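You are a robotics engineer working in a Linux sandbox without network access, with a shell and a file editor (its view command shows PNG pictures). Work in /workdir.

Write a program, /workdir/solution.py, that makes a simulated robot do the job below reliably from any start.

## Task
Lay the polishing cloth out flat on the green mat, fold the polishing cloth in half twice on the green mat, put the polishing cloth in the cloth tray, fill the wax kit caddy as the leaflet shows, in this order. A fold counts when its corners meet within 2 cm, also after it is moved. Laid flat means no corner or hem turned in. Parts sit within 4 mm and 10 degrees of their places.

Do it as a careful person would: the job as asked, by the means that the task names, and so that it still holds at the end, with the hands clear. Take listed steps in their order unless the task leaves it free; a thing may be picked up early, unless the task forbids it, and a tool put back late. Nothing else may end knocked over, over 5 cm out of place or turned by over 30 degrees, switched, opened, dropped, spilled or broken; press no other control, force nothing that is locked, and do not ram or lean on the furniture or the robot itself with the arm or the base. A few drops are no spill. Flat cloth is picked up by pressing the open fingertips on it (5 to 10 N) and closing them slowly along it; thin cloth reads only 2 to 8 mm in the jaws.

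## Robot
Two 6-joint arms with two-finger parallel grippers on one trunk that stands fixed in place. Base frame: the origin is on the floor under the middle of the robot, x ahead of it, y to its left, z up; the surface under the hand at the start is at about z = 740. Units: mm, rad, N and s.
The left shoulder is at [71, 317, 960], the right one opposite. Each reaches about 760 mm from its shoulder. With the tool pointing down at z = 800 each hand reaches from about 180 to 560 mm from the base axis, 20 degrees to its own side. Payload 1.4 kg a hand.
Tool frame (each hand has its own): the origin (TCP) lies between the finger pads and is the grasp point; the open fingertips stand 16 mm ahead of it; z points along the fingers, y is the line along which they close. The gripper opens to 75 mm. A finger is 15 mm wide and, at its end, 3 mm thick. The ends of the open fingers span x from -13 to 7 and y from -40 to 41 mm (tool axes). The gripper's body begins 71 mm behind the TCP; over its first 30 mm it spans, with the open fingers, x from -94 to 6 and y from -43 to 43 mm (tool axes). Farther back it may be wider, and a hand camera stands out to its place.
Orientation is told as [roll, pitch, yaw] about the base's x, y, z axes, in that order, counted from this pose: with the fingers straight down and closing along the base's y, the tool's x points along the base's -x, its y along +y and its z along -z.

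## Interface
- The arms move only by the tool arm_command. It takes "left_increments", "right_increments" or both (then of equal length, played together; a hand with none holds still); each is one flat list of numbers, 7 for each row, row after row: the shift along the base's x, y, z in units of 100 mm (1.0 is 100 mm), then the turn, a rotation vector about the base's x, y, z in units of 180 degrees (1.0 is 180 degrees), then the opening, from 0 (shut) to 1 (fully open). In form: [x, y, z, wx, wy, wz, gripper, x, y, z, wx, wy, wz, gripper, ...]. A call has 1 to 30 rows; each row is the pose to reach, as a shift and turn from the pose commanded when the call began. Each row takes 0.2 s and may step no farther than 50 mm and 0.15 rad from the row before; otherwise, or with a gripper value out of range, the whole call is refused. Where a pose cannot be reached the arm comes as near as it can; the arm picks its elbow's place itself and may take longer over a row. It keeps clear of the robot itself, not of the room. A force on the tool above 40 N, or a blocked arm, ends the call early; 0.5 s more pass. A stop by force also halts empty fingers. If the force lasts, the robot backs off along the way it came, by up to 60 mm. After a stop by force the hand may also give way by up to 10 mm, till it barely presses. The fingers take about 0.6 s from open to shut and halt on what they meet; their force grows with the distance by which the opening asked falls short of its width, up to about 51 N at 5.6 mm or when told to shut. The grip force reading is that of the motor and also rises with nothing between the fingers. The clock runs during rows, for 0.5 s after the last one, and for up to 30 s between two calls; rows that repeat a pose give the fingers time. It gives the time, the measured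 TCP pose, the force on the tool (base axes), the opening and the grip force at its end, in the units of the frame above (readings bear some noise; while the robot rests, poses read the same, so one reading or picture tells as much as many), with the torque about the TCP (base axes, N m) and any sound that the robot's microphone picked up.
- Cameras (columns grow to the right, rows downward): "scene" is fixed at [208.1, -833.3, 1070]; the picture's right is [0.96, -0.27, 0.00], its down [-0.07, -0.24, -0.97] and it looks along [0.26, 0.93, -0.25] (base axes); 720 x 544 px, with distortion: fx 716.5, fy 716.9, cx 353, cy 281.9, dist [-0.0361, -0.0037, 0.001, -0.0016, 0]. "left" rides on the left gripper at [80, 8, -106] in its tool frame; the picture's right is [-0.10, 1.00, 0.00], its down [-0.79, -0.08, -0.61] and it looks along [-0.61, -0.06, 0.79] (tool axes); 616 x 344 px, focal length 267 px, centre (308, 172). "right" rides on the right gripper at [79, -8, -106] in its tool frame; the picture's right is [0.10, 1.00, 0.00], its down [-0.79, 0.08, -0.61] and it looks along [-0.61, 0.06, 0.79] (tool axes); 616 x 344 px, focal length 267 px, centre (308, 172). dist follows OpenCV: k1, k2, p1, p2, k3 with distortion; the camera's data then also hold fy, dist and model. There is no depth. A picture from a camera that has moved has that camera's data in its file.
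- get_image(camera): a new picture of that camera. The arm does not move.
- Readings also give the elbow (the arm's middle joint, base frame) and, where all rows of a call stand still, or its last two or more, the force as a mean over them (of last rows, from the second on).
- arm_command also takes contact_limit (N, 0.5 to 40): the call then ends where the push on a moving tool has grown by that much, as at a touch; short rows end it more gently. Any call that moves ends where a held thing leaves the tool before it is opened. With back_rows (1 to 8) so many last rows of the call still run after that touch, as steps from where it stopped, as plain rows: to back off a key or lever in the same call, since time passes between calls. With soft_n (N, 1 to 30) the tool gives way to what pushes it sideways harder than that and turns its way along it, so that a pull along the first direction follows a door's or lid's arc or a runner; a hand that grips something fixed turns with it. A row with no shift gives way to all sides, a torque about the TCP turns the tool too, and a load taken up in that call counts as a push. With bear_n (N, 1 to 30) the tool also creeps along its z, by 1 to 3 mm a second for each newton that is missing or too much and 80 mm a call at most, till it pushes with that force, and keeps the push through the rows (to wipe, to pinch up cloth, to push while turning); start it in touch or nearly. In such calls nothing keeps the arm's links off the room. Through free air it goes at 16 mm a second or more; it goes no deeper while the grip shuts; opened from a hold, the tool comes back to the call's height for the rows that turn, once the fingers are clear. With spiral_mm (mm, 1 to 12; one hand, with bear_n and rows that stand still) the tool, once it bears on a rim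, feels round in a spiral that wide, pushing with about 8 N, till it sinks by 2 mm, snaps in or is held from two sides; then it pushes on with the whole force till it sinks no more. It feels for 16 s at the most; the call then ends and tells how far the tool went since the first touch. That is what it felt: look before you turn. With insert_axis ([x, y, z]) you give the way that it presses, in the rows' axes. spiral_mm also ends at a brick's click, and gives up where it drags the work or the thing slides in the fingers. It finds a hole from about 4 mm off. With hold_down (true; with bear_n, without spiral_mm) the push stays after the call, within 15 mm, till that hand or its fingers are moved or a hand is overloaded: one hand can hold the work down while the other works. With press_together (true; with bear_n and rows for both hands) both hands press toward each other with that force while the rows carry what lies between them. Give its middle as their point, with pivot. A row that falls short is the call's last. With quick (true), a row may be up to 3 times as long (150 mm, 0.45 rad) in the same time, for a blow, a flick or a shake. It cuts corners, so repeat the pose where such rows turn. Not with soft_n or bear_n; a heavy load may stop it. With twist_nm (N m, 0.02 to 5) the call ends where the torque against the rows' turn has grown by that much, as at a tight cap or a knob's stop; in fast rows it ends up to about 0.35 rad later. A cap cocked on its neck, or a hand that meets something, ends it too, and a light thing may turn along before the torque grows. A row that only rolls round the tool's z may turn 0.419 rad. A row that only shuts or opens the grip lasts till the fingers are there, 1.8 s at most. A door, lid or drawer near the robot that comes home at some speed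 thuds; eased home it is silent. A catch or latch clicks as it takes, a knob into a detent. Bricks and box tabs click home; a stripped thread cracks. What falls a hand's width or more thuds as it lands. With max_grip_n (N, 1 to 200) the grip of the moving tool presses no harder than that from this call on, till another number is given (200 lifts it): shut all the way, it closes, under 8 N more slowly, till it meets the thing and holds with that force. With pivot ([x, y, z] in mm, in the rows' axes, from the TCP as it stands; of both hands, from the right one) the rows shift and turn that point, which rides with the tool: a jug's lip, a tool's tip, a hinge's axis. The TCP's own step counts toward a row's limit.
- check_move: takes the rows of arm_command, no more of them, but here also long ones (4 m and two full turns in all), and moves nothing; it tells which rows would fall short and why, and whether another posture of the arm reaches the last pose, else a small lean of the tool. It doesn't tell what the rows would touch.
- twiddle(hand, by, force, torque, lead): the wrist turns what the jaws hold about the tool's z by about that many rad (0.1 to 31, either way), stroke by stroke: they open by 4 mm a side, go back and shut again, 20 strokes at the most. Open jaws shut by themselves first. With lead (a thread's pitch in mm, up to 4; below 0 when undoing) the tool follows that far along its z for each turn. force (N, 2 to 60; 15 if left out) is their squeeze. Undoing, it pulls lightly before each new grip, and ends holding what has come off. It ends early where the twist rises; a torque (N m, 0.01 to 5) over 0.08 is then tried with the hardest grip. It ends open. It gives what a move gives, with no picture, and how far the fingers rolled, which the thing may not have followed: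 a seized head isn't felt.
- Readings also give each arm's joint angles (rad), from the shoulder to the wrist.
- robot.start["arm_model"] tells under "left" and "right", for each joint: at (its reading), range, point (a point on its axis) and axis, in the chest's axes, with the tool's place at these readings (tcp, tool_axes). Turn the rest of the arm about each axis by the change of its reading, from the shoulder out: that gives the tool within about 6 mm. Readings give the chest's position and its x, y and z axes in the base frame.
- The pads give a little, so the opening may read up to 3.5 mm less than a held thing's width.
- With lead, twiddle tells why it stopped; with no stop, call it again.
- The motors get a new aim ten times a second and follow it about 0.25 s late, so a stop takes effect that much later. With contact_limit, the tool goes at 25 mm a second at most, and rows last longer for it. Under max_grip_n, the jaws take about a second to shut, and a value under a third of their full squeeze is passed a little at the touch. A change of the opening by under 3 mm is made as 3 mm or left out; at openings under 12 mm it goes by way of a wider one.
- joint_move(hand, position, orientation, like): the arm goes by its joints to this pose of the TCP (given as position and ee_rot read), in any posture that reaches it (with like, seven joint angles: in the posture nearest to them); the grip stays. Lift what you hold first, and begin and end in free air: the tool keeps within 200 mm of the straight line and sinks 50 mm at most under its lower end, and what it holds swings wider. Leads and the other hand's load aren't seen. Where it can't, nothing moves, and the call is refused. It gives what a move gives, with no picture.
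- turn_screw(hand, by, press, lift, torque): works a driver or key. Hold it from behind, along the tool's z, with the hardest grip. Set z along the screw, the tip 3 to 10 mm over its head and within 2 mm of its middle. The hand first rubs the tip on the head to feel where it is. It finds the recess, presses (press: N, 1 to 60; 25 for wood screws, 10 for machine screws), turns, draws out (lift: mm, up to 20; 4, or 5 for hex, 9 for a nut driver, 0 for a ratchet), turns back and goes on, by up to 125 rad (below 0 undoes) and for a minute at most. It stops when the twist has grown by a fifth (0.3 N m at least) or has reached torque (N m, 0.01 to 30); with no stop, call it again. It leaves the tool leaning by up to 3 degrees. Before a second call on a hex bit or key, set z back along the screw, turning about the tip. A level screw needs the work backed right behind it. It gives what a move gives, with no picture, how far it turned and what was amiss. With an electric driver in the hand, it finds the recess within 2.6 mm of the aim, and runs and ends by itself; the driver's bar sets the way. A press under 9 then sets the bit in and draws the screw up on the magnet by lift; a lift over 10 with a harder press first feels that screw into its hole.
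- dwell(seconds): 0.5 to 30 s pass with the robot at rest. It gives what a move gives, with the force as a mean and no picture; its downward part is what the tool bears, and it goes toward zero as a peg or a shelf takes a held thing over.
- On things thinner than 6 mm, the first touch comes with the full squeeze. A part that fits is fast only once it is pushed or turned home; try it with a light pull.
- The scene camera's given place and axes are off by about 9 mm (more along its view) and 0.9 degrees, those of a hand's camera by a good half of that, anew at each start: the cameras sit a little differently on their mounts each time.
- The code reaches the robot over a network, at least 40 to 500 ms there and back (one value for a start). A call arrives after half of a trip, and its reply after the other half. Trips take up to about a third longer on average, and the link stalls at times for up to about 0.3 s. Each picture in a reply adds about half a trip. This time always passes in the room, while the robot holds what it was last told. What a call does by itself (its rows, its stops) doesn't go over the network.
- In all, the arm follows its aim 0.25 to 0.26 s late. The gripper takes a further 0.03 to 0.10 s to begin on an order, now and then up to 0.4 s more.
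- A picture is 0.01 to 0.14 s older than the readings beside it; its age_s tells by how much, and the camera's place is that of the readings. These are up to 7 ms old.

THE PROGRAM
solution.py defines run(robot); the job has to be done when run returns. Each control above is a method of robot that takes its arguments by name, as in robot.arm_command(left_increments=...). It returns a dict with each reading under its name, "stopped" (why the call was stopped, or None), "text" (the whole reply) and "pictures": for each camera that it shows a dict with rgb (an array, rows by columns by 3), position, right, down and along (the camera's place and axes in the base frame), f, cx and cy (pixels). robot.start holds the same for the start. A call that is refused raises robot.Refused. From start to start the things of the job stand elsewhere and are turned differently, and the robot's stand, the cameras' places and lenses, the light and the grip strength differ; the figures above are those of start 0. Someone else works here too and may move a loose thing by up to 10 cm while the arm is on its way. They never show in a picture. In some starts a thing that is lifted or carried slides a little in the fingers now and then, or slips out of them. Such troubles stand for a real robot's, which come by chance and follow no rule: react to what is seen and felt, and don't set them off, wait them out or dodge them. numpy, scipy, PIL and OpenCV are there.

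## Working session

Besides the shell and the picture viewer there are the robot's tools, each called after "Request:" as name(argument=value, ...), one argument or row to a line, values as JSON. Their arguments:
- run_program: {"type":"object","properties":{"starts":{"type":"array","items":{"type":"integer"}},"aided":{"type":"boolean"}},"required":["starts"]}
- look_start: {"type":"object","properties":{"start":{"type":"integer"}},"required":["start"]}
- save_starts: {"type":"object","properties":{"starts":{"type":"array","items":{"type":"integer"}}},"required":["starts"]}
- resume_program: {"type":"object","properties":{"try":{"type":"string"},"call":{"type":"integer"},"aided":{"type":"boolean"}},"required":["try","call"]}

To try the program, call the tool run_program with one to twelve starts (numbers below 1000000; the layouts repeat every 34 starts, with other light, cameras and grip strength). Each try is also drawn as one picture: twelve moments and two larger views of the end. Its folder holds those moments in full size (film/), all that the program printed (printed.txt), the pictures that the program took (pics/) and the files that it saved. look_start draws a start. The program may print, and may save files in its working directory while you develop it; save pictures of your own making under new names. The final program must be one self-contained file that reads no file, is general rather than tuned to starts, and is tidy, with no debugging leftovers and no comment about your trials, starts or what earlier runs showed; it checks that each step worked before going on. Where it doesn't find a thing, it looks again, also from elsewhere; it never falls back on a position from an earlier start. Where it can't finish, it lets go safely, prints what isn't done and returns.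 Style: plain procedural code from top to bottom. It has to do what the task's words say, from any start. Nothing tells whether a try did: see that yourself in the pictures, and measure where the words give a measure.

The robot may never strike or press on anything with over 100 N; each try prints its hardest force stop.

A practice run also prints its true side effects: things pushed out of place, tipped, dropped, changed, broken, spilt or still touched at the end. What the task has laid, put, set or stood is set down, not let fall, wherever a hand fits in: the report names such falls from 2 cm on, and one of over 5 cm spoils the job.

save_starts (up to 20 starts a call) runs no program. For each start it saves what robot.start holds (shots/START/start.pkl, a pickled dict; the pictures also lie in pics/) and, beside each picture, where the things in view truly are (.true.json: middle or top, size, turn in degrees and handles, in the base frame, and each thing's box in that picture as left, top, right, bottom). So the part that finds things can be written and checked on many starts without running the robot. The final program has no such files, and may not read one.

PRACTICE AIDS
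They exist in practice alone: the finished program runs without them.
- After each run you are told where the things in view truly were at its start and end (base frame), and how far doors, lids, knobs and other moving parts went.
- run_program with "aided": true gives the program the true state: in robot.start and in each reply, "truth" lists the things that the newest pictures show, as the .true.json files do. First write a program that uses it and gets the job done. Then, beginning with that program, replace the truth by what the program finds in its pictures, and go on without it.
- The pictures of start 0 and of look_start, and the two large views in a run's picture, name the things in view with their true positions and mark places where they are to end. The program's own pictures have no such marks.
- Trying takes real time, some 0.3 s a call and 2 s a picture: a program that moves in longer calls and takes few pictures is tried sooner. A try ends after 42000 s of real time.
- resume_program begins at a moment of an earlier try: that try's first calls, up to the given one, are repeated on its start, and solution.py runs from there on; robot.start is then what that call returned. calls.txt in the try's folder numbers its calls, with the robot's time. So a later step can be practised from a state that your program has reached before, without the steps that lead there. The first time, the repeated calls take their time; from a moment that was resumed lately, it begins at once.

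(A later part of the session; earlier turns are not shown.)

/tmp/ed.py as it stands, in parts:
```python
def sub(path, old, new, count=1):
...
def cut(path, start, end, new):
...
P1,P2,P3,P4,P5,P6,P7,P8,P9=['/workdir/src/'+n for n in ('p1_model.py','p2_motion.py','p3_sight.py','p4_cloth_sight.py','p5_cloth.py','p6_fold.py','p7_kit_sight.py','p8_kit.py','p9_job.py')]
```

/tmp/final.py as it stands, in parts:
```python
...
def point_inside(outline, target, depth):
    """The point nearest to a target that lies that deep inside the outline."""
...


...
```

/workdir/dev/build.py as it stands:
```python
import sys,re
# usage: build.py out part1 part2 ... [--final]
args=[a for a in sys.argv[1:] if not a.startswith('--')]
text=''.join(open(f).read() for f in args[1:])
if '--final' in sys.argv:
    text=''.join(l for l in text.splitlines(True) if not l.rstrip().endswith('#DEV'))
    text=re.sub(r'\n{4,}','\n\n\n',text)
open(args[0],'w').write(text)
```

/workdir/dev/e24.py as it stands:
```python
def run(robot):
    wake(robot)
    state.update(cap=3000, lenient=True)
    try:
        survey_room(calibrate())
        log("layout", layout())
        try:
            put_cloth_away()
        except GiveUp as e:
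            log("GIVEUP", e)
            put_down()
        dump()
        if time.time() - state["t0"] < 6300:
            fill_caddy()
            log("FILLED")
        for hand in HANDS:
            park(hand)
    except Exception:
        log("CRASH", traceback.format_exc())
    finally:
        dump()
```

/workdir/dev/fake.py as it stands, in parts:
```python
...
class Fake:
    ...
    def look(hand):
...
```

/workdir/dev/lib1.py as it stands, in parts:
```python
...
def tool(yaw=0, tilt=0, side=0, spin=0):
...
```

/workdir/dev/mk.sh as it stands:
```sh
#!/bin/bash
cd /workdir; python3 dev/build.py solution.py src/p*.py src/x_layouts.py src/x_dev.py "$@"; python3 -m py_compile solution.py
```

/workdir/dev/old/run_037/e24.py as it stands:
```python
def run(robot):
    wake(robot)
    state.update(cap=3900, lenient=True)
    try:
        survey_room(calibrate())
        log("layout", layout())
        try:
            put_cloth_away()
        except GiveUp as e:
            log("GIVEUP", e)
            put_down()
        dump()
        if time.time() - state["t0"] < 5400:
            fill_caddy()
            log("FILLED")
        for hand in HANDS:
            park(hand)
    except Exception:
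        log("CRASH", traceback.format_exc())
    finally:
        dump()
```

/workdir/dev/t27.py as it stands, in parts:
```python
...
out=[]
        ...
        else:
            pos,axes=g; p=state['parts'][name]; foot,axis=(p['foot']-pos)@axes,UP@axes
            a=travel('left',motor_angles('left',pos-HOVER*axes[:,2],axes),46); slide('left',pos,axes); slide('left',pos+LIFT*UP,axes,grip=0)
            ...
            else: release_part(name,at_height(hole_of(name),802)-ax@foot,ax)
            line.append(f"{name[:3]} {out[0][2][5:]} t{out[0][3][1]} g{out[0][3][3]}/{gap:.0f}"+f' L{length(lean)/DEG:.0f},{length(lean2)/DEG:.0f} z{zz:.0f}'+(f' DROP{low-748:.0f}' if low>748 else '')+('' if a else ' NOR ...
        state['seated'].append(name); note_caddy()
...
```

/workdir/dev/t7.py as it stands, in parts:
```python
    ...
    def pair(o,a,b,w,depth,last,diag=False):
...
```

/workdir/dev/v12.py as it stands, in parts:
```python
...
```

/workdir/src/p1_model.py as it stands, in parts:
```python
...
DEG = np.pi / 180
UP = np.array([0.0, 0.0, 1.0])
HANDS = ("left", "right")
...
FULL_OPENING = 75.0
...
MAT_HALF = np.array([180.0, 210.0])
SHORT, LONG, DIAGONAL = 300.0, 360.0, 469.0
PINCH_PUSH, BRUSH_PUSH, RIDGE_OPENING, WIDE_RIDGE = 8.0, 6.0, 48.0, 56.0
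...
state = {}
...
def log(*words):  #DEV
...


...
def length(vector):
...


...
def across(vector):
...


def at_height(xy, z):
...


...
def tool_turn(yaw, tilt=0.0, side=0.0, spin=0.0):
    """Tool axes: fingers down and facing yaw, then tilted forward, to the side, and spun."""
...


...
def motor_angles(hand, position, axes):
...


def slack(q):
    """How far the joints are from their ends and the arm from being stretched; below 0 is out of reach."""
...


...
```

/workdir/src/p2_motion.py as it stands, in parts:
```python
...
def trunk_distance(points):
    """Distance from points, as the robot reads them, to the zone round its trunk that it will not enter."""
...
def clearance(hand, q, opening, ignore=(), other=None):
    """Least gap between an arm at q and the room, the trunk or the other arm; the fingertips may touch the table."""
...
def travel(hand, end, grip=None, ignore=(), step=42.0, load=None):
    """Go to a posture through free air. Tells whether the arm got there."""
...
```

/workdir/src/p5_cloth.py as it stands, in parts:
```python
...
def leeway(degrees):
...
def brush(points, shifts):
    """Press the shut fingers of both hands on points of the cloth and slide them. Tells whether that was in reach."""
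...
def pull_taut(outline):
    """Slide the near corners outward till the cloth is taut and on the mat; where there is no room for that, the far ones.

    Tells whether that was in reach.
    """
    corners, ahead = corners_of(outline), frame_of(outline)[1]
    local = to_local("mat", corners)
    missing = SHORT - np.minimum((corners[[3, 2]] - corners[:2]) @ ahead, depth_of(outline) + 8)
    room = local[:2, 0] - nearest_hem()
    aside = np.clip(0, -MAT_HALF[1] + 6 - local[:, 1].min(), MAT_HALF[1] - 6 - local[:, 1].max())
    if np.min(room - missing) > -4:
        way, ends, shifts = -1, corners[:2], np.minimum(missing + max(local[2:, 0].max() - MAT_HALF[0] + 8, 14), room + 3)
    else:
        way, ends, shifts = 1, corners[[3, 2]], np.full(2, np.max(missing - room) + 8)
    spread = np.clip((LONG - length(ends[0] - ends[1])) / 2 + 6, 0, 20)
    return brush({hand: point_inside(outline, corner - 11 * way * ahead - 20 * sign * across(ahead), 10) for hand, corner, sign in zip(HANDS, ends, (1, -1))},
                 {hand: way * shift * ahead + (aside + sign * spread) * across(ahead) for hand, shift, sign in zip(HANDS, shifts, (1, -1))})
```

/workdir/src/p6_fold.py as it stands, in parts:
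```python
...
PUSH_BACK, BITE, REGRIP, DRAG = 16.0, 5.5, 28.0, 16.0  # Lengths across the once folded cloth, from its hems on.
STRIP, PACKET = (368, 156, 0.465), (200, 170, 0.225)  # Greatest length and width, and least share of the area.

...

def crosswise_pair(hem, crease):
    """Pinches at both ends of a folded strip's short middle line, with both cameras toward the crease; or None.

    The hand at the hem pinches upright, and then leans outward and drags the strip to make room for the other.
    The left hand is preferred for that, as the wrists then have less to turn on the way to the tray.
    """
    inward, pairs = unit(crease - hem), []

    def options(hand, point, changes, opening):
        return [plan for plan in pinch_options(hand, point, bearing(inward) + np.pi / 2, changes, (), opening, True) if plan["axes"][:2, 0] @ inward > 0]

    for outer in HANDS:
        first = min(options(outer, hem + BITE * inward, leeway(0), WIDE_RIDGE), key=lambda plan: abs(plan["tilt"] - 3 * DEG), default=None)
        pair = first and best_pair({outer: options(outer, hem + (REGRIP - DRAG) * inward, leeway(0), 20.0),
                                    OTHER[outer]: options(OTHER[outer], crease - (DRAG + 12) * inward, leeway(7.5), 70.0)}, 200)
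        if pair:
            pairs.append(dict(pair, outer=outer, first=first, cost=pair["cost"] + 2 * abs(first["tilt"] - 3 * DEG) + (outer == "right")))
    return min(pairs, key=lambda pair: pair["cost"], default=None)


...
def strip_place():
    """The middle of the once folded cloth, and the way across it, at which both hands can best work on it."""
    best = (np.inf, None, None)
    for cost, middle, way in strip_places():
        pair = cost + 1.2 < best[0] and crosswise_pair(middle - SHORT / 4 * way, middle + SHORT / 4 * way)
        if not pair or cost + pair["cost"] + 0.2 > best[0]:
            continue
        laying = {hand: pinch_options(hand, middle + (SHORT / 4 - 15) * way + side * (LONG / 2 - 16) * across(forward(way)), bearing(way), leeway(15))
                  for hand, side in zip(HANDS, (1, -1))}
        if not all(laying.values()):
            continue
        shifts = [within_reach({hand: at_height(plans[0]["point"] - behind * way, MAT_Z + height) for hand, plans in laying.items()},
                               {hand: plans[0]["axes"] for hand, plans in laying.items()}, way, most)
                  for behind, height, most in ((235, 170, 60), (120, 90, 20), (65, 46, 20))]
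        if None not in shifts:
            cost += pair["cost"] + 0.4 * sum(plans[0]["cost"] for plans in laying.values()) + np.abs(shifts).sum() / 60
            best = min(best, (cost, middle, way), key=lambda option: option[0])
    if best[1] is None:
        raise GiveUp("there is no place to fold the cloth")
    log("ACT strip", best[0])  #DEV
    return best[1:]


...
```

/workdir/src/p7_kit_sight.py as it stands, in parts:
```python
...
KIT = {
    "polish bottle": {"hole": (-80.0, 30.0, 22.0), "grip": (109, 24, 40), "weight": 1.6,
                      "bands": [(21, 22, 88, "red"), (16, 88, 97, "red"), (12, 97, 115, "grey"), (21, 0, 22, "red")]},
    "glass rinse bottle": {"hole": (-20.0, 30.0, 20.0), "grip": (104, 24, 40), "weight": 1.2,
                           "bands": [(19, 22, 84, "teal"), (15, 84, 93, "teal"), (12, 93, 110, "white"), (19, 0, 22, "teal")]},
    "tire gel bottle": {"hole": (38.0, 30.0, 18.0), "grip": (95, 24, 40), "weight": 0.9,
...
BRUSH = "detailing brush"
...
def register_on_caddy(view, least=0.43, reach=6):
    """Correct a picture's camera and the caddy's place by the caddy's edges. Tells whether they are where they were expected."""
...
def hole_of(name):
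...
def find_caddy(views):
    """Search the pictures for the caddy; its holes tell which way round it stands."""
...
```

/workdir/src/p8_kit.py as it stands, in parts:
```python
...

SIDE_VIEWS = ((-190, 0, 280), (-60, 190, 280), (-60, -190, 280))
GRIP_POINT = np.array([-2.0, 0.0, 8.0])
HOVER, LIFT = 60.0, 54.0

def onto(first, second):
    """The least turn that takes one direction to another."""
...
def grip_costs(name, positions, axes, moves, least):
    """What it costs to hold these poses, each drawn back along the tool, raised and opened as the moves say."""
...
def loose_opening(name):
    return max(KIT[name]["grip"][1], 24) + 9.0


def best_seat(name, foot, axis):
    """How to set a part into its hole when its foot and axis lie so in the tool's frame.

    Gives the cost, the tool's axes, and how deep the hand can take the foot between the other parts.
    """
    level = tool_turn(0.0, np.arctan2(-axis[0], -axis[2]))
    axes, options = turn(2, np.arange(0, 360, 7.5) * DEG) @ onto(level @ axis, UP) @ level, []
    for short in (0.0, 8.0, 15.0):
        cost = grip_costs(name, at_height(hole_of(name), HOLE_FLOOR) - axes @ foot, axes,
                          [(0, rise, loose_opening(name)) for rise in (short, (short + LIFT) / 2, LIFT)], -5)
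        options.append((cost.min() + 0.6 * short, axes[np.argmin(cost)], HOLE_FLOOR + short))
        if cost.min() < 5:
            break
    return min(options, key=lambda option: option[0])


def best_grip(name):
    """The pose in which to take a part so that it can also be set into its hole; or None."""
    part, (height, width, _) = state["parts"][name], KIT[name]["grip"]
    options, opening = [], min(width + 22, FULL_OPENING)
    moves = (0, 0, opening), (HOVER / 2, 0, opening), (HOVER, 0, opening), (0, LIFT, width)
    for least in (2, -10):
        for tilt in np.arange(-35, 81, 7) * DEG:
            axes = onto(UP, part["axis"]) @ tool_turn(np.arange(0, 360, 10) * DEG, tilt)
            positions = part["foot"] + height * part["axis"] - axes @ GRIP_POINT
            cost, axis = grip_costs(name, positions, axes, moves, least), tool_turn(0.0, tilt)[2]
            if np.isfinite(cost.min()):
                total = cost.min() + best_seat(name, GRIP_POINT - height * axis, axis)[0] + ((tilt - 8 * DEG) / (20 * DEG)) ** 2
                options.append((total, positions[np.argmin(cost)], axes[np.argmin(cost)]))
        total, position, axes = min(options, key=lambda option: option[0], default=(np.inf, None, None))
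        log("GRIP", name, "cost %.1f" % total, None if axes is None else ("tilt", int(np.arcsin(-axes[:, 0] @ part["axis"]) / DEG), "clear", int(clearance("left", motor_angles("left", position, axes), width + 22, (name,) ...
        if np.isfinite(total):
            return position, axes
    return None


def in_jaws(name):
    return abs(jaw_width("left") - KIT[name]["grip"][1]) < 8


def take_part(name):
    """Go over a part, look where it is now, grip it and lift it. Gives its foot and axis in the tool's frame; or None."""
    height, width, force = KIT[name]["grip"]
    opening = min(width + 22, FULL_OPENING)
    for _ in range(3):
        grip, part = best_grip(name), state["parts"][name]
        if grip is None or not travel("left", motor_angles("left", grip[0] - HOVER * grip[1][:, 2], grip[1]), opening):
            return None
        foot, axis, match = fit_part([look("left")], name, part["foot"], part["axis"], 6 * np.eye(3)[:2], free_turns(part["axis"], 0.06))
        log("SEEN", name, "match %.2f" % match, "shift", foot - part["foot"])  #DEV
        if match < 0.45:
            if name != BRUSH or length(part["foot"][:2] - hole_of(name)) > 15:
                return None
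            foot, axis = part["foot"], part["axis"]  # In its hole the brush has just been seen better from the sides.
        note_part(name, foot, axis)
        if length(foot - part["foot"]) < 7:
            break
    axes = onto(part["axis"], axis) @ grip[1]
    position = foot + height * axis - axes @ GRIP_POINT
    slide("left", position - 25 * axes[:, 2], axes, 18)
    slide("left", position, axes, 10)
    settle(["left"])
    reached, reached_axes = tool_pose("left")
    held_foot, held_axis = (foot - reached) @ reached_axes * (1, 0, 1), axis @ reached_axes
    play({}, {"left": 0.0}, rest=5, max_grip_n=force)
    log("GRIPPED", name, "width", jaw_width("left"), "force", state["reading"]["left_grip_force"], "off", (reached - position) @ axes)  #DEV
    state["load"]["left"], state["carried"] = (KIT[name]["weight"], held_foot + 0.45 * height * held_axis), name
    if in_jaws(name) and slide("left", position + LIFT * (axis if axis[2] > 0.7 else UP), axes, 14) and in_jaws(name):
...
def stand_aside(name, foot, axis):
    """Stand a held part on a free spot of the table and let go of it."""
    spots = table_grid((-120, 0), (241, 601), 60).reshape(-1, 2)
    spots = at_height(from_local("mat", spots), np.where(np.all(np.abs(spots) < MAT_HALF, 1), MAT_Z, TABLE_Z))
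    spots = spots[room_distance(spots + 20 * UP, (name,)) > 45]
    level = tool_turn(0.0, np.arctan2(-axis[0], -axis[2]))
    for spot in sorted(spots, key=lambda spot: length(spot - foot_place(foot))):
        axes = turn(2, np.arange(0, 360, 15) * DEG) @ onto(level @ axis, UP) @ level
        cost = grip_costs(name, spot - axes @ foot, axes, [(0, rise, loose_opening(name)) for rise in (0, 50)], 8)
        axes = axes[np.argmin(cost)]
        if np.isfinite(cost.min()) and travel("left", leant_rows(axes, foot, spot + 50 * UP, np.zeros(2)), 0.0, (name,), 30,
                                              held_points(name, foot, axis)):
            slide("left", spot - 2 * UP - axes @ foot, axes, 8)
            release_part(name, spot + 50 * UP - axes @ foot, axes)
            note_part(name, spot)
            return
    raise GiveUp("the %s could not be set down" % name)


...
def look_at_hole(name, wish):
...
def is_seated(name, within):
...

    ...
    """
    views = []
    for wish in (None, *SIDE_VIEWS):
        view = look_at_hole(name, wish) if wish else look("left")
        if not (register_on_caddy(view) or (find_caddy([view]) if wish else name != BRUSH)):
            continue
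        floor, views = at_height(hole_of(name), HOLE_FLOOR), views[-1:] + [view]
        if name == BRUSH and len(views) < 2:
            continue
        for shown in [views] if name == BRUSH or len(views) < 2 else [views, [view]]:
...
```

```bash
cd /workdir/dev; python3 v12.py 038 152:0,152:6,165:0,165:5,169:0,139:9 6 1.65 >/dev/null 2>&1; sed -n '/^def flaw/,/^def course_of/p;/^def draw_out/,/^def nearest_hem/p' ../src/p5_cloth.py
```

```text
def flaw(tip):
    """How unlike a true corner of the cloth a tip looks."""
    return max(0, tip["angle"] - 95 * DEG) / (12 * DEG) + max(0, 85 * DEG - tip["angle"]) / (30 * DEG) + min(tip["crooked"], 5) / 4


def later_turns(course, toward):
    return [(xy, facing - toward[name]) for name, (xy, facing) in course.items()]


def tail_options(hand, tip, course, deeper):
    """Ridges that lead into a gathered tip of the cloth.

    course tells, for each coming lay, where the hand is to go and to which bearing the cloth is to stretch from it.
    """
    toward = {"tail": bearing(-tip["out"])}
    return [dict(plan, toward=toward) for plan in pinch_options(hand, tip["xy"] - (TIP_INSET + deeper) * tip["out"],
                                                                toward["tail"] + np.pi / 2, leeway(90), later_turns(course, toward))]


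def corner_options(hand, tip, guide, course, deeper):
    """Ridges along the long hem, which leaves the corner more nearly along guide, with both fingertips just inside."""
    hem, edge = tip["sides"][np.argsort(-tip["sides"] @ guide)]
    inward = unit([edge - (edge @ hem) * hem, hem - (edge @ hem) * edge])
    closing, changes = bearing(inward[0]), leeway(90)
    toward = {"hem": bearing(hem), "diagonal": bearing(2 * hem + edge)}
    depths = (FLAP + deeper, EDGE + deeper) + RIDGE_OPENING / 2 * np.abs(heading(closing + changes) @ inward.T)
    plans = pinch_options(hand, tip["xy"] + depths @ np.linalg.inv(inward).T, closing, changes, later_turns(course, toward))
    return [dict(plan, toward=toward, lost=np.max((plan["fingers"] - tip["xy"]) @ np.array([hem, edge]).T, 0)) for plan in plans]


def take_tip(hand, tips, options):
    """Pinch the first of the tips that is in reach; after a miss look again and go further inside. Tells whether that worked."""
    for deeper in (0.0, 5.0, 10.0):
        for tip in tips:
            plans = options(tip, deeper)
            if plans:
                break
        else:
            return False
        log("ACT take", hand, to_local("mat", tip["xy"]))  #DEV
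        if pinch({hand: plans[0]}):
            return True
        let_go([hand])
        if not holds():
            return False
        tips = sorted(survey(hand, tip["xy"], 90, 300)[1], key=lambda other: 15 * flaw(other) + length(other["xy"] - tip["xy"]))
    return False


def course_of(name, middle, way, span):
def draw_out(outline, tips):
    """Drag the cloth by one tip after the other, till it hangs by a corner and trails the opposite one; take that too.

    Gives how far apart the two hands can hold it, or None.
    """
    near = near_hand()
    far, side = OTHER[near], 1 if near == "left" else -1
    tail = from_local("mat", (near_x(-115), -side * np.interp(side * errors_of("mat")[1], (0, 150), (135, 165))))
    way = unit(from_local("mat", (110, side * 195)) - tail)
    end = tail + 425 * way
    course = {"tail": (end, bearing(-way))}
    tips = sorted(tips, key=lambda tip: 40 * flaw(tip) - length(tip["xy"] - outline.mean(0)))
    for least in (420, 385, 385, 385):
        park(far)
        if not take_tip(near, tips, lambda tip, deeper: tail_options(near, tip, course, deeper)):
            fetch_back(survey_cloth()[0])
            return None
        if not lay({near: course}, way, 425, 45):
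            return None
        held = tool_pose(near)[0][:2]
        tips = sorted(survey(far, tail + 60 * way, 150, 320)[1], key=lambda tip: 10 * flaw(tip) - length(tip["xy"] - held))
        log("TAIL", [int(length(tip["xy"] - held)) for tip in tips])  #DEV
        if tips and length(tips[0]["xy"] - held) > least:
            later = course_of("tail", *triangle_place(230), 410)[far]
            taken = take_tip(far, tips[:1], lambda tip, deeper: tail_options(far, tip, later, deeper))
            return min(length(state["holding"][far]["point"] - held) + 20, DIAGONAL - 2 * TIP_INSET + 6) if taken else None
        let_go()
    return None


def peaks_among(tips, middle, way):
    """The tips that can be the free corners of a cloth folded along a diagonal, the best first."""
    peaks = [tip for tip in tips if (middle - tip["xy"]) @ way > 85 and abs((tip["xy"] - middle) @ across(way)) < 170]
    return sorted(peaks, key=lambda tip: 20 * flaw(tip) + (tip["xy"] - middle) @ way)


def take_peaks(middle, way, courses):
    """Take both free corners of the folded triangle, the upper one first. Gives the hand that has that one, or None."""
    spot = middle - 200 * way
    park(OTHER[near_hand()])
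    outline, tips, views = survey(near_hand(), spot, 160, 300)
    peaks = sorted(peaks_among(tips, middle, way)[:2], key=lambda tip: -tip["xy"] @ across(way))
    guides = {"left": -across(way), "right": across(way)}
    if len(peaks) == 2:
        traces = [hem_trace(views, outline, tip, guides[hand]) for hand, tip in zip(HANDS, peaks)]
        log("TRACES", np.array(traces) * 1000)  #DEV
        upper = "right" if traces[1] > max(1.2 * traces[0], 0.08) else "left"
        peaks = [peaks[HANDS.index(upper)]]
    elif peaks:
        upper = "left" if (peaks[0]["xy"] - middle) @ across(way) > 0 else "right"
    else:
        return None
    lower = OTHER[upper]
    park(lower)
    if not take_tip(upper, peaks, lambda tip, deeper: corner_options(upper, tip, guides[upper], {"diagonal": courses[upper]["diagonal"]}, deeper)):
        return None
    grip = state["holding"][upper]
    depth = (middle - grip["point"]) @ way
    over = [at_height(grip["point"] + share * depth * way - aside * guides[upper], MAT_Z + rise * depth)
            for share, rise, aside in ((0.25, 0.62, 0), (0.7, 0.97, 8), (1.25, 1.0, 15))]
    carry({upper: over}, 25, {upper: tool_turn(grip["yaw"] + 0.5 * wrapped(courses[upper]["diagonal"][1] - grip["toward"]["diagonal"]))})
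    peaks = peaks_among(survey(lower, spot + 25 * way - 42 * guides[lower], 135, 300)[1], middle, way)
    return upper if take_tip(lower, peaks, lambda tip, deeper: corner_options(lower, tip, guides[lower], courses[lower], deeper)) else None


def nearest_hem():
```

View /workdir/view/m.png

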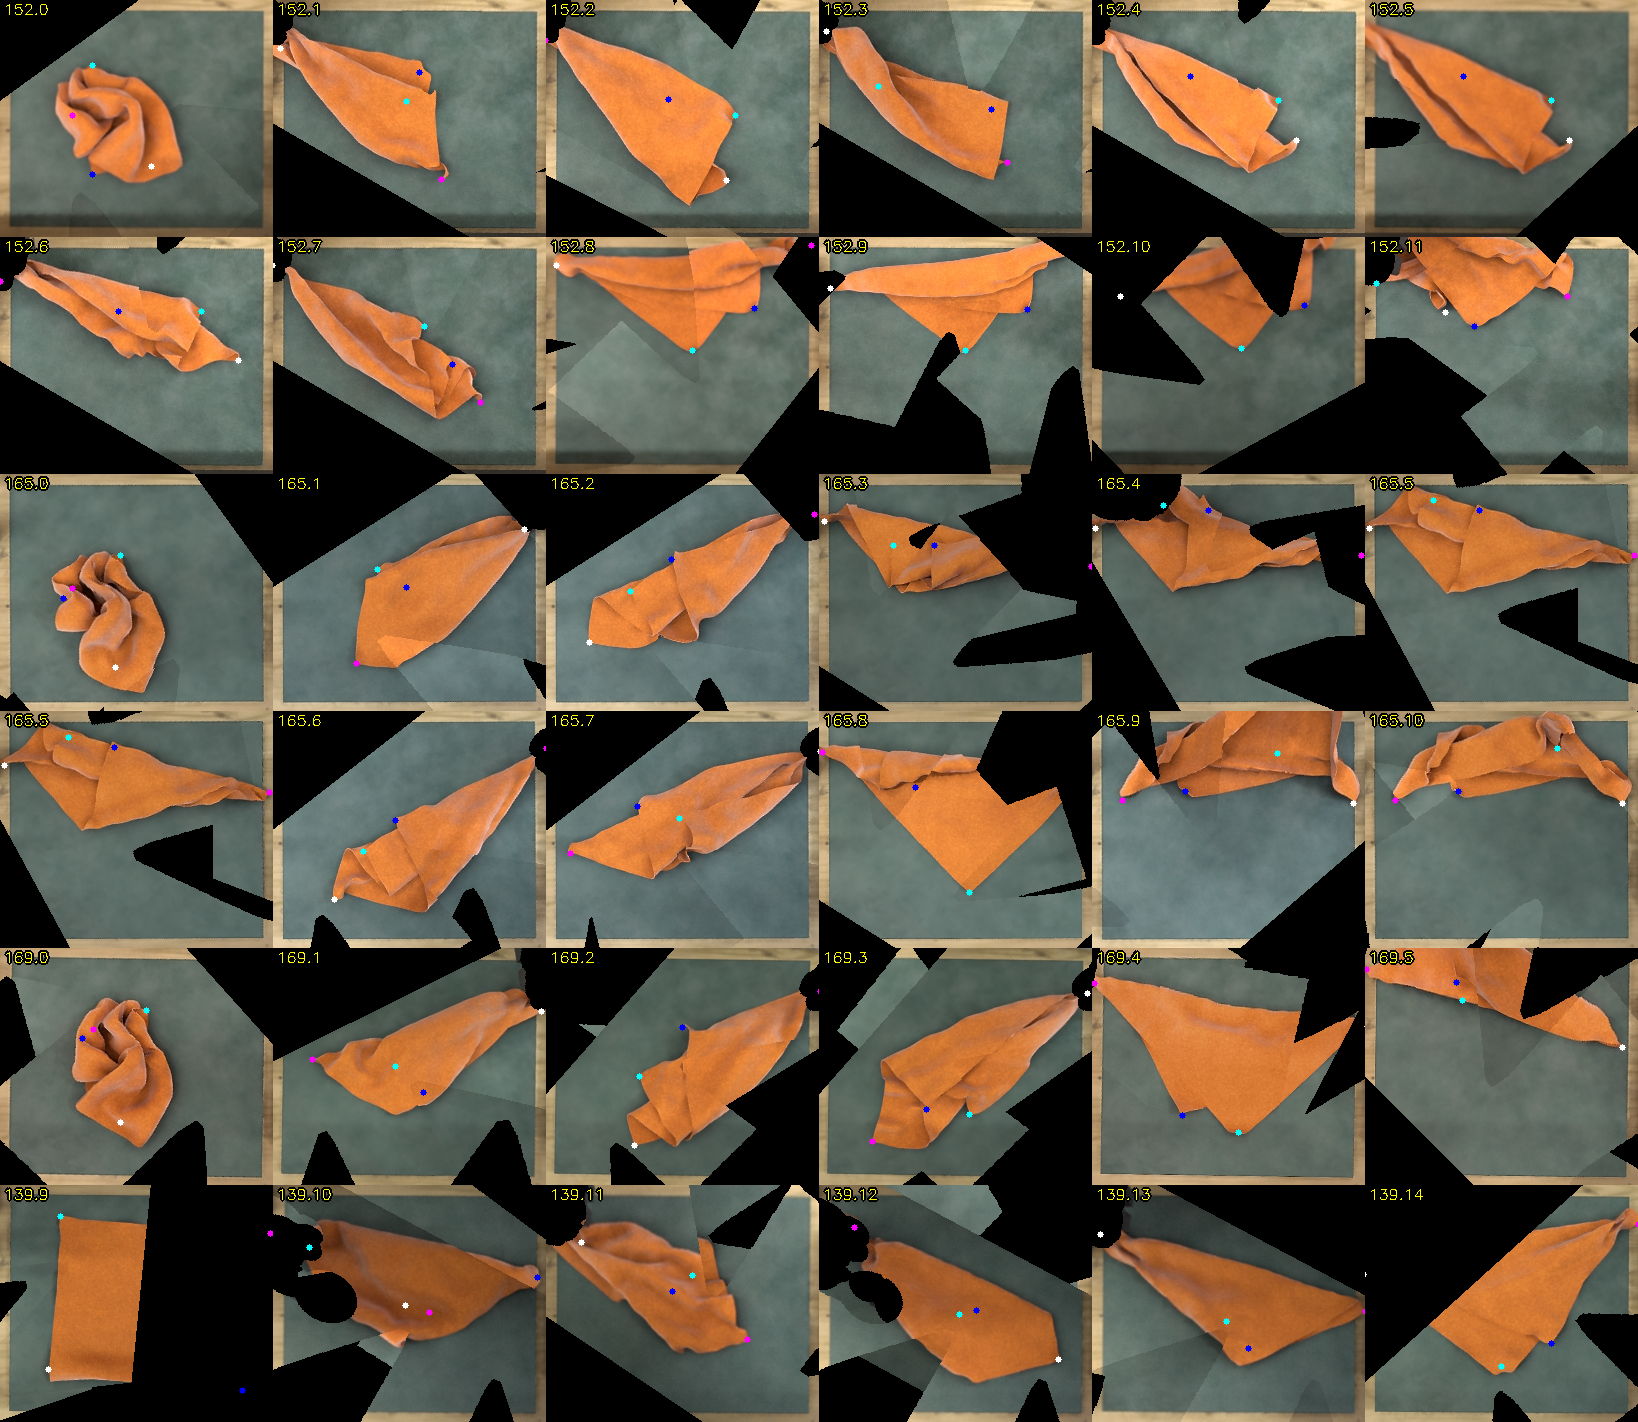

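```bash
cd /workdir; awk '$1>=683.4 && $1<=695' runs/038_start152/log.txt | grep -v -E "points|picture" | cut -c1-220; sed -n '/^def brush(/,/^def flaw/p;/^def nearest_hem/,/^def open_up/p' src/p5_cloth.py; cd dev;  python3 v12.py 038 152:18,154:6,154:7,154:13,139:7,139:8,169:12,142:9 1 1.2 4 >/dev/null 2>&1
```

```text
 683.4  4148   left 4 rows to [273.  262.5 842.1] off [ 0.3 -0.3 -0.2] F [-1.1, -0.1, -4.3] w 44.0  
 683.4  4148   right 4 rows to [262.2 -81.1 840.6] off [ 1.2 -2.1 -0.9] F [-0.3, -0.2, -2.4] w 43.6  
 683.4  4148 DONE open_up True
 688.1  4159   right 20 rows to [ 239.2 -453.5 1051.6] off [1.9 1.8 1.7] F [-1.7, 1.9, -3.2] w 43.6  
 690.6  4165   left 9 rows to [ 285.8   95.3 1005.1] off [ 2.1  0.7 -1.7] F [0.1, -0.2, 0.6] w 75.2  
 691.9  4169   left 2 rows to [ 355.4   57.6 1005.2] off [-2.  -1.3  0.6] F [-4.8, 6.5, -2.8] w 75.2  
 694.1  4175   left 5 rows to [ 479.9  184.6 1019.5] off [ 3.  -0.4  0.3] F [6.4, -4.2, 2.2] w 75.2  
 694.1  4178 TRUTH survey [[-100, -180, 1], [-102, 158, 9], [173, 177, 1], [186, -165, 1]] open 0.93 top 18.0 sides [338. 276. 342. 286.] diag [449. 433.] spread 449.4
 694.1  4178 SURVEY 18 left 3 [-0.1 -0. ] [(184, -165, 107, 3.2), (173, 176, 102, 1.7), (-102, 163, 110, 2.3), (-98, -181, 96, 2.6)]
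 694.1  4178 CORNERS [[-102, 163], [-100, -180], [184, -165], [173, 176]] sides [343. 284. 341. 275.] [435. 448.] area 0.911 [107, 102, 110, 96]
 694.1  4178 DONE pull_taut False
 694.1  4178 CORNERS [[-102, 163], [-100, -180], [184, -165], [173, 176]] sides [343. 284. 341. 275.] [435. 448.] area 0.911 [107, 102, 110, 96]
 694.1  4178 GIVEUP the cloth could not be laid flat
def brush(points, shifts):
    """Press the shut fingers of both hands on points of the cloth and slide them. Tells whether that was in reach."""
    options = {}
    for hand in HANDS:
        plans = pinch_options(hand, points[hand], 0.0, leeway(90)[::2], opening=0.0)
        if not plans:
            return False
        beyond = at_height(shifts[hand] + 5 * unit(shifts[hand]), 0)
        ends = motor_angles(hand, np.array([plan["place"] for plan in plans]) + beyond, np.array([plan["axes"] for plan in plans]))
        gaps = clearance(hand, ends, 8.0, ("arm",))
        options[hand] = sorted((dict(plan, cost=plan["cost"] + 2 * abs(plan["tilt"]) + max(25 - gap, 0) / 25) for plan, end, gap in zip(plans, ends, gaps)
                                if slack(end) > 0.01 and gap > 10 and abs(plan["tilt"]) < 30 * DEG), key=lambda plan: plan["cost"])
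    pair = best_pair(options)
    if pair is None:
        return False
    log("ACT brush", [to_local("mat", point) for point in points.values()], shifts, [(int(plan["yaw"] / DEG), int(plan["tilt"] / DEG)) for plan in pair["plans"].values()])  #DEV
    if press(pair["plans"], BRUSH_PUSH, 5.0):
        slide_pressing(shifts, 4)
        ease_off()
    let_go(opening=0.0)
    return True


# ---------------------------------------------------------------- spreading the cloth

def flaw(tip):
def nearest_hem():
    """The mat's x nearest to the robot at which the flat cloth may begin."""
    return max(225 - errors_of("mat")[0], 3 - MAT_HALF[0])


def hem_courses(span=LONG - 20):
    x = np.clip(nearest_hem(), -155, -130) + 79
    return course_of("hem", from_local("mat", (x, np.clip(-errors_of("mat")[1] / 10, -12, 12))), -mat_way(0), span)


def touching_down(hand, way, run):
    """The posture with the fingertips on the mat below them, turned as little as is needed for them to slide on along a way.

    The hand leans that way a little, so that the leading finger is the one that presses when the jaws open.
    """
    place, held = goal_pose(hand)
    tips = at_height(place + TIP_AHEAD * held[:, 2], MAT_Z + 2.5)
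    change, tilt = combinations(leeway(30), np.arange(-36, 41, 4) * DEG)
    jaws = heading(bearing(way) + change)
    axes = spun(5 * DEG * np.cross(UP, at_height(jaws, 0))) @ tool_turn(bearing(jaws * np.sign(way @ held[:2, 1])) - np.pi / 2, tilt)
    q = np.array([motor_angles(hand, tips + at_height(share * run * way, 0) - TIP_AHEAD * axes[..., 2], axes) for share in (0, 0.3, 0.65, 1)])
    gaps = np.where(slack(q) > 0, clearance(hand, q, 10.0, ("arm",)), -99)
    cost = 3 * change ** 2 + Rotation.from_matrix(axes @ held.T).magnitude() ** 2 + np.clip(4 - gaps, 0, 12).T @ (0.3, 0.1, 0.03, 0.02)
    best = np.argmin(np.nan_to_num(cost + 99 * (gaps[0] == -99), nan=np.inf))
    log("ACT down", hand, int(change[best] / DEG), int(tilt[best] / DEG), "turn", int(Rotation.from_matrix(axes[best] @ held.T).magnitude() / DEG), gaps[:, best].astype(int).tolist())  #DEV
    return q[0, best]


def lay_by_hem():
    """Lay the cloth toward the robot by the ends of a long hem, of which a flap hangs beyond the fingers.

    The hands back up as they come down, so that the flap falls outward. Then the fingers press and open,
    which undoes the ridge, and draw the hem and the cloth taut.
    """
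    span, way = LONG + 4 - sum(grip["lost"][0] for grip in state["holding"].values()), -mat_way(0)
    state["detail"] = 1  #DEV
    if not lay(hem_courses(span), way, SHORT - 61, 70, finish=((0, 42), (4, 26), (26, 3))):
        return False
    play({hand: touching_down(hand, way, 76) for hand in HANDS}, rest=2, push=BRUSH_PUSH * np.array([0.2, 0.6, 1]))
    outward = {"left": -across(way), "right": across(way)}
    slide_pressing({hand: 22 * way + 2 * outward[hand] for hand in HANDS}, 1, 44.0)
    slide_pressing({hand: 48 * way + 12 * outward[hand] for hand in HANDS}, 2)
    ease_off()
    return True


def open_up(outline, tips):
```

View /workdir/view/m.png

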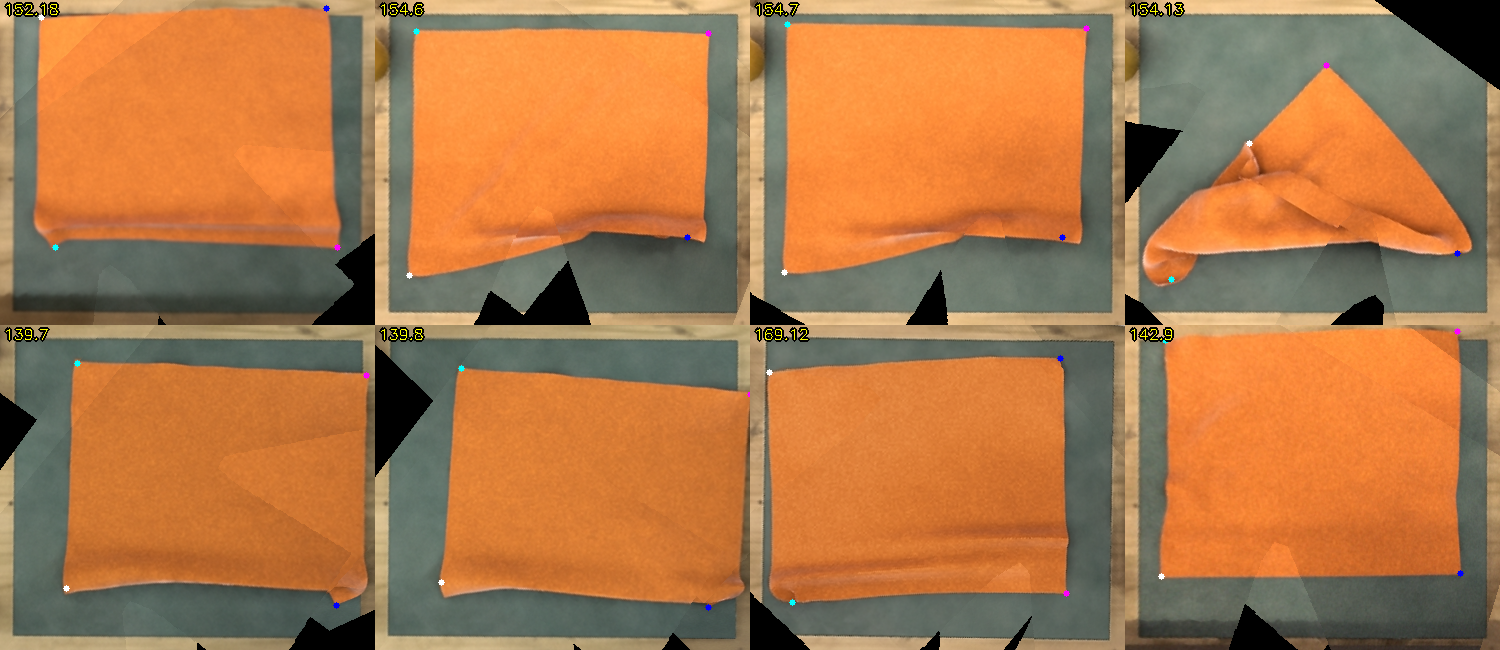

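```bash
cd /workdir; cat /tmp/ed.py; python3 - <<'E'
exec(open('/tmp/ed.py').read())
# 1 fold 2: the inner edge of the fingertips must be what presses
sub(P6,'''def crosswise_pair(hem, crease):
    """Pinches at both ends of a folded strip's short middle line, with both cameras toward the crease; or None.

    The hand at the hem pinches upright, and then leans outward and drags the strip to make room for the other.
    The left hand is preferred for that, as the wrists then have less to turn on the way to the tray.
    """''','''def crosswise_pair(hem, crease, spare=0.0):
    """Pinches at both ends of a folded strip's short middle line, with both cameras toward the crease; or None.

    The hand at the hem first leans inward a little, so that its fingertips can press on the lower hem alone.
    It then leans outward and drags the strip to make room for the other hand.
    The left hand is preferred for that, as the wrists then have less to turn on the way to the tray.
    """''')
sub(P6,'''        first = min(options(outer, hem + BITE * inward, leeway(0), WIDE_RIDGE), key=lambda plan: abs(plan["tilt"] - 3 * DEG), default=None)
''','''        shifts = at_height(np.outer([-spare, 2 * PUSH_BACK + spare], inward), 0)
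        first = min((plan for plan in options(outer, hem + BITE * inward, leeway(0), WIDE_RIDGE)
                     if 0 < plan["tilt"] < 14 * DEG and slack(motor_angles(outer, plan["place"] + shifts, plan["axes"])).min() > 0),
                    key=lambda plan: plan["tilt"], default=None)
''')
sub(P6,'''cost=pair["cost"] + 2 * abs(first["tilt"] - 3 * DEG) + (outer == "right")''','''cost=pair["cost"] + 2 * first["tilt"] + (outer == "right")''')
sub(P6,'''crosswise_pair(middle - SHORT / 4 * way, middle + SHORT / 4 * way)''','''crosswise_pair(middle - SHORT / 4 * way, middle + SHORT / 4 * way, 15.0)''')
sub(P6,'(200, 170, 0.225)','(198, 168, 0.225)')
# 2 pull_taut: the other pair of corners if the better one is out of reach
cut(P5,'    if np.min(room - missing) > -4:','@@@END','''    pulls = [(-1, corners[:2], np.minimum(missing + max(local[2:, 0].max() - MAT_HALF[0] + 8, 14), room + 3)),
             (1, corners[[3, 2]], np.full(2, max(np.max(missing - room), 0) + 8))]
    for way, ends, shifts in pulls if np.min(room - missing) > -4 else pulls[::-1]:
        spread = np.clip((LONG - length(ends[0] - ends[1])) / 2 + 6, 0, 20)
        if brush({hand: point_inside(outline, corner - 11 * way * ahead - 20 * sign * across(ahead), 10) for hand, corner, sign in zip(HANDS, ends, (1, -1))},
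                 {hand: way * shift * ahead + (aside + sign * spread) * across(ahead) for hand, shift, sign in zip(HANDS, shifts, (1, -1))}):
            return True
    return False


''') if False else None
s=open(P5).read(); i=s.index('    if np.min(room - missing) > -4:')
s=s[:i]+'''    pulls = [(-1, corners[:2], np.minimum(missing + max(local[2:, 0].max() - MAT_HALF[0] + 8, 14), room + 3)),
             (1, corners[[3, 2]], np.full(2, max(np.max(missing - room), 0) + 8))]
    for way, ends, shifts in pulls if np.min(room - missing) > -4 else pulls[::-1]:
        spread = np.clip((LONG - length(ends[0] - ends[1])) / 2 + 6, 0, 20)
        sides = list(zip(HANDS, ends, shifts, (across(ahead), -across(ahead))))
        if brush({hand: point_inside(outline, corner - 11 * way * ahead - 20 * side, 10) for hand, corner, _, side in sides},
                 {hand: way * shift * ahead + aside * across(ahead) + spread * side for hand, _, shift, side in sides}):
            return True
    return False

'''
open(P5,'w').write(s)
E
tail -5 src/p5_cloth.py; cat dev/t8.py | head -70
```

```text
def sub(path, old, new, count=1):
    s=open(path).read(); assert old in s, (path, old[:70]); open(path,'w').write(s.replace(old,new,count))
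def cut(path, start, end, new):
    s=open(path).read(); i=s.index(start); j=len(s) if end is None else s.index(end,i+1); open(path,'w').write(s[:i]+new+s[j:])
P1,P2,P3,P4,P5,P6,P7,P8,P9=['/workdir/src/'+n for n in ('p1_model.py','p2_motion.py','p3_sight.py','p4_cloth_sight.py','p5_cloth.py','p6_fold.py','p7_kit_sight.py','p8_kit.py','p9_job.py')]
        if brush({hand: point_inside(outline, corner - 11 * way * ahead - 20 * side, 10) for hand, corner, _, side in sides},
                 {hand: way * shift * ahead + aside * across(ahead) + spread * side for hand, _, shift, side in sides}):
            return True
    return False

# dry run of the cloth steps with an ideal cloth
from fake import *
import multiprocessing as mp, traceback
def poly(c):
    c=np.array(list(c)+[c[0]],float)
    if cv2.contourArea(c.astype(np.float32),True)<0: c=c[::-1]
    return np.vstack([np.linspace(a,b,int(length(b-a)/2),endpoint=False) for a,b in zip(c,c[1:])])
def oblong(c,u,w,l): return poly([c+a*u*w/2+b*across(u)*l/2 for a,b in ((1,1),(1,-1),(-1,-1),(-1,1))])
cloth={}
def setup(lay,seed=0):
    fake_world(lay); S.cloth_truth=lambda *a:None; lines=[]; S.log=lambda *w: lines.append(w)
    rng=np.random.default_rng(seed)
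    S.cloth_outline=lambda v,*a: cloth['o']; S.edge_shift=lambda *a:0.0; S.ridge_end=lambda h,e,i: at_height(e,MAT_Z+28)
    S.hem_trace=lambda v,o,tip,side: 1.0+(tip['xy'][1]<cloth['o'].mean(0)[1])*float(os.environ.get('RIGHT',0))
    orig=S.__dict__.setdefault('_lift',S.lift_and_lay); ostops=S.__dict__.setdefault('_stops',S.laying_stops)
    def stops(ends,axes,way,hang,drag,*a,**k):
        cloth.update(way=way,hang=hang); return ostops(ends,axes,way,hang,drag,*a,**k)
    def lift(st,axes):
        r=orig(st,axes); way,hang=cloth['way'],cloth['hang']; n=across(way); m=np.mean([goal_pose(h)[0][:2] for h in axes],0); d=rng.normal(0,NOISE,2)
        if hang==425: cloth['o']=poly([m+30*way,m-280*way+70*n,m-435*way+d,m-300*way-70*n])
        elif hang==225: cloth['o']=poly([m+234*n,m-230*way+42*n+d,m-195*way+d,m-230*way-42*n+d,m-234*n])
        elif hang==215: cloth['o']=poly([m+234*n,m-214*way+94*n+d,m-140*way+d,m-214*way-94*n+d,m-234*n])
        elif hang==128: cloth['o']=oblong(m-55*way,way,150,358)
        elif hang==158: cloth['o']=oblong(m-70*way,way,180,150)
        else: cloth['o']=oblong(m-125*way,way,270,358)
        return r
    orows=S.__dict__.setdefault('_rows',S.carry_rows)
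    def rows(hand,positions,axes,ignore=()):
        r=orows(hand,positions,axes,ignore); q=np.vstack([state['goal'][hand],r])
        dev=length(turn_between(true_pose(hand,r[-1])[1],axes))/DEG; tw=np.abs(np.diff(q[:,5])).sum()/DEG
        if cloth.get('hang') in(128,158) and length(positions[-1]-positions[0])>80 and (dev>25 or tw>100): lines.append(('TW',hand[0],int(tw),int(dev)))
        return r
    S.carry_rows=rows
    S.laying_stops=stops; S.lift_and_lay=lift
    return lines
NOISE=float(os.environ.get('NOISE',0))
def fmt(lines):
    out=''
    for w in lines:
        if w[0].startswith(('ACT f','ACT l','ACT b','ACT st','ACT e','ACT o','ACT i')): out+=' '+str([np.round(x,1).tolist() if isinstance(x,(float,np.ndarray)) else np.round(x).tolist() if isinstance(x,list) and not isinstance(x[0],tuple) else '' if isinstance(x,dict) else x for x in w])
        elif w[0]=='PINCHED' and os.environ.get('P'): out+=' P'+str([(h[0],c,y,t) for h,_,c,y,t in w[1]])
        elif w[0]=='CUT': out+=' CUT%d/%d'%(w[1].sum(),len(w[1]))
        elif w[0]=='TW': out+=' TW%s%d/dev%d'%w[1:]
        elif w[0]=='ACT down': out+=' D'+str(w[1:])
        elif w[0]=='LAY': out+=' LAY'
        elif w[0]=='SURVEY' and w[3]>1: out+=' V%d'%w[3]
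        elif w[0]=='shifts' and np.any(w[1]): out+=' sh'+str(np.array(w[1]).astype(int).tolist())
        elif w[0]=='GAP' and w[1]<15: out+=' GAP%d'%w[1]
        elif w[0]=='BEYOND' and not out.endswith('BEYOND'): out+=' BEYOND'
    return out.replace("'",'').replace(', ',',')
def one(lay):
    lines=setup(lay,int(os.environ.get('SEED',0))+lay); m=errors_of('mat')[:2]; t=time.time(); res=[]
    only=os.environ.get('ONLY','open,far,pull,fold1,fold2,stow,fetch').split(',')
    def attempt(name,f):
        if name not in only: return
        try: r=cloth[name]=f()
        except GiveUp as e: r='FAIL %s'%e
        except Exception: r=traceback.format_exc()
        try: let_go()
        except GiveUp as e: r='FAIL2 %s'%e; state['holding'].clear()
        if r is not True and not isinstance(r,tuple) and not (name=='fetch' and r is None): res.append((name,r))
        survey_cloth()
    cloth['o']=poly(from_local('mat',[[-90,0],[0,90],[80,10],[10,-100]]))
    attempt('open',lambda:open_up(*survey_cloth()))
    cloth['o']=oblong(from_local('mat',(0,0)),mat_way(0),298,356)
    u=mat_way(0); c=from_local('mat',(np.clip(nearest_hem()+160,-20,28),0))
    attempt('far',lambda:pull_taut(oblong(c-20*u,u,258,358)) or m[0]>400)
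    attempt('pull',lambda:pull_taut(oblong(c+45*u,u,208,358)))
    cloth['o']=oblong(c+20*u,u,258,358)
    if 'fold1' in only:
```

```bash
cd /workdir; python3 - <<'E'
exec(open('/tmp/ed.py').read())
sub(P8,'''GRIP_POINT = np.array([-2.0, 0.0, 8.0])
''','''GRIPS = ((0, (-2, 0, 8)), (5, (-2, 0, 11)), (0, (2, 0, 11)))  # How much higher a part is gripped, and where in the tool.
''')
sub(P8,'''    return max(KIT[name]["grip"][1], 24) + 9.0''','''    return KIT[name]["grip"][1] + 9.0''')
sub(P8,'''for rise in (short, (short + LIFT) / 2, LIFT)], -5)''','''for rise in (short, (short + LIFT) / 2, LIFT)], -10)''')
cut(P8,'def best_grip(name):','def in_jaws','''def best_grip(name):
    """How to take a part so that it can also be set into its hole: where its foot is to lie in the tool, and the tool's axes; or None.

    Where room is short, the light pads may be held nearer to the fingers' ends.
    """
    part, (height, width, _) = state["parts"][name], KIT[name]["grip"]
    best, opening = (np.inf, None), min(width + 22, FULL_OPENING)
    moves = (0, 0, opening), (HOVER / 2, 0, opening), (HOVER, 0, opening), (0, LIFT, width)
    for least, (higher, point) in itertools.product((2, -10), GRIPS if "pad" in name else GRIPS[:1]):
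        for tilt in np.arange(-35, 81, 7) * DEG:
            axes, axis = onto(UP, part["axis"]) @ tool_turn(np.arange(0, 360, 10) * DEG, tilt), tool_turn(0.0, tilt)[2]
            foot = point - (height + higher) * axis
            cost = grip_costs(name, part["foot"] - axes @ foot, axes, moves, least) + ((tilt - 8 * DEG) / (20 * DEG)) ** 2 + 2 * (point[2] - 8)
            if cost.min() < best[0]:
                best = min(best, (cost.min() + best_seat(name, foot, axis)[0], (foot, axes[np.argmin(cost)])), key=lambda option: option[0])
        if best[0] < 20:
            break
    log("GRIP", name, "cost %.1f" % best[0], best[1] and ("tilt", int(np.arcsin(-best[1][1][:, 0] @ part["axis"]) / DEG), "clear", int(clearance("left", motor_angles("left", part["foot"] - best[1][1] @ best[1][0], best[1][1]), width + 22, (name,))), "at", (best[1][0] + height * part["axis"] @ best[1][1]).round()))  #DEV
    return best[1]


''')
sub(P8,'''        if grip is None or not travel("left", motor_angles("left", grip[0] - HOVER * grip[1][:, 2], grip[1]), opening):''',
'''        if grip is None or not travel("left", motor_angles("left", part["foot"] - grip[1] @ (grip[0] + (0, 0, HOVER)), grip[1]), opening):''')
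sub(P8,'''            if name != BRUSH or length(part["foot"][:2] - hole_of(name)) > 15:
                return None
            foot, axis = part["foot"], part["axis"]  # In its hole the brush has just been seen better from the sides.
''','''            if not (name == BRUSH and length(part["foot"][:2] - hole_of(name)) < 15 or trunk_distance(part["foot"]) < 25):
                return None
            foot, axis = part["foot"], part["axis"]  # In its hole, or at the trunk, a part has been seen better from the sides.
''')
sub(P8,'''    position = foot + height * axis - axes @ GRIP_POINT
''','''    position = foot - axes @ grip[0]
''')
sub(P8,'''for rise in (0, 50)], 8)''','''for rise in (0, 50)], -2)''')
sub(P8,'''    views = []
    for wish in (None, *SIDE_VIEWS):
        view = look_at_hole(name, wish) if wish else look("left")
        if not (register_on_caddy(view) or (find_caddy([view]) if wish else name != BRUSH)):
            continue
''','''    views = []
    for wish in (None, *SIDE_VIEWS):
        view = look_at_hole(name, wish) if wish else look("left")
        if not (register_on_caddy(view) or (find_caddy([view]) or views if wish else name != BRUSH)):
            continue
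''')
sub(P8,'SIDE_VIEWS = ((-190, 0, 280), (-60, 190, 280), (-60, -190, 280))','SIDE_VIEWS = ((-190, 0, 280), (-60, 190, 280), (-60, -190, 280), (-100, 0, 380))')
s=open('dev/t27.py').read()
s=s.replace("pos,axes=g; p=state['parts'][name]; foot,axis=(p['foot']-pos)@axes,UP@axes","foot,axes=g; p=state['parts'][name]; pos,axis=p['foot']-axes@foot,UP@axes")
s=s.replace("g{out[0][3][3]}/{gap:.0f}\"","g{out[0][3][3]}/{gap:.0f} {out[0][3][5]}\"")
open('dev/t27.py','w').write(s)
E
grep -n "GRIP_POINT" src/*.py; dev/mk.sh dev/e24.py; cd dev; (MARGIN=0 timeout 500 python3 t27.py 0 3 6 8 > /tmp/a.txt 2>&1 &  MARGIN=0 timeout 500 python3 t27.py 11 26 29 15 > /tmp/b.txt 2>&1; wait); cat /tmp/a.txt /tmp/b.txt | awk -F'|' '{print substr($1,1,2), $5, "|", $6, "|", $7}'
```

```text
0   car 7.2 t21 g83/4 [-2.  0.  8.] L11,11 z741  |  buf 3.4 t42 g56/15 [-2.  0.  8.] L11,11 z737  |  wax 58.3 t56 g28/-3 [ 2.  0. 14.] L11,11 z762 DROP15 16s
3   car 3.2 t21 g29/10 [-2.  0.  8.] L11,11 z741  |  buf 9.1 t42 g24/6 [-2.  0.  8.] L11,8 z739  |  wax 39.7 t42 g44/1 [ 1.  0. 15.] L11,11 z762 DROP15 15s
6   car 1.3 t0 g12/12 [-2.  0.  8.] L11,11 z745  |  buf 0.0 t7 g62/16 [-2.  0.  8.] L11,11 z744  |  wax 10.5 t-28 g6/13 [-2.  0.  8.] L11,11 z742 9s
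8   car 2.1 t21 g48/10 [-2.  0.  8.] L11,11 z741  |  buf 1.0 t21 g51/14 [-2.  0.  8.] L11,11 z741  |  wax 18.9 t28 g31/3 [ 2.  0. 11.] L11,11 z740 11s
11  car 22.8 t35 g25/2 [-2.  0.  8.] L11,8 z762 DROP15  |  buf 6.5 t28 g72/5 [-2.  0.  8.] L11,11 z739  |  wax 19.5 t28 g87/7 [ 0.  0. 15.] L11,8 z762 DROP15 13s
26  car 31.8 t56 g15/3 [-2.  0.  8.] L11,11 z762 DROP15  |  buf 2.1 t35 g38/15 [-2.  0.  8.] L11,11 z739  |  wax 0.8 t14 g18/14 [-2.  0.  8.] L11,8 z742 10s
29  car 6.5 t28 g39/6 [-2.  0.  8.] L11,11 z739  |  buf 11.8 t35 g34/5 [-2.  0.  8.] L11,11 z756 DROP8  |  wax 44.5 t49 g46/-0 [ 2.  0. 14.] L6,6 z756 DROP8 15s
15  car 1.9 t-7 g18/11 [-2.  0.  8.] L11,11 z744  |  buf 0.1 t14 g40/16 [-2.  0.  8.] L11,11 z743  |  wax 1.3 t28 g86/15 [-2.  0.  8.] L11,11 z741 9s
```

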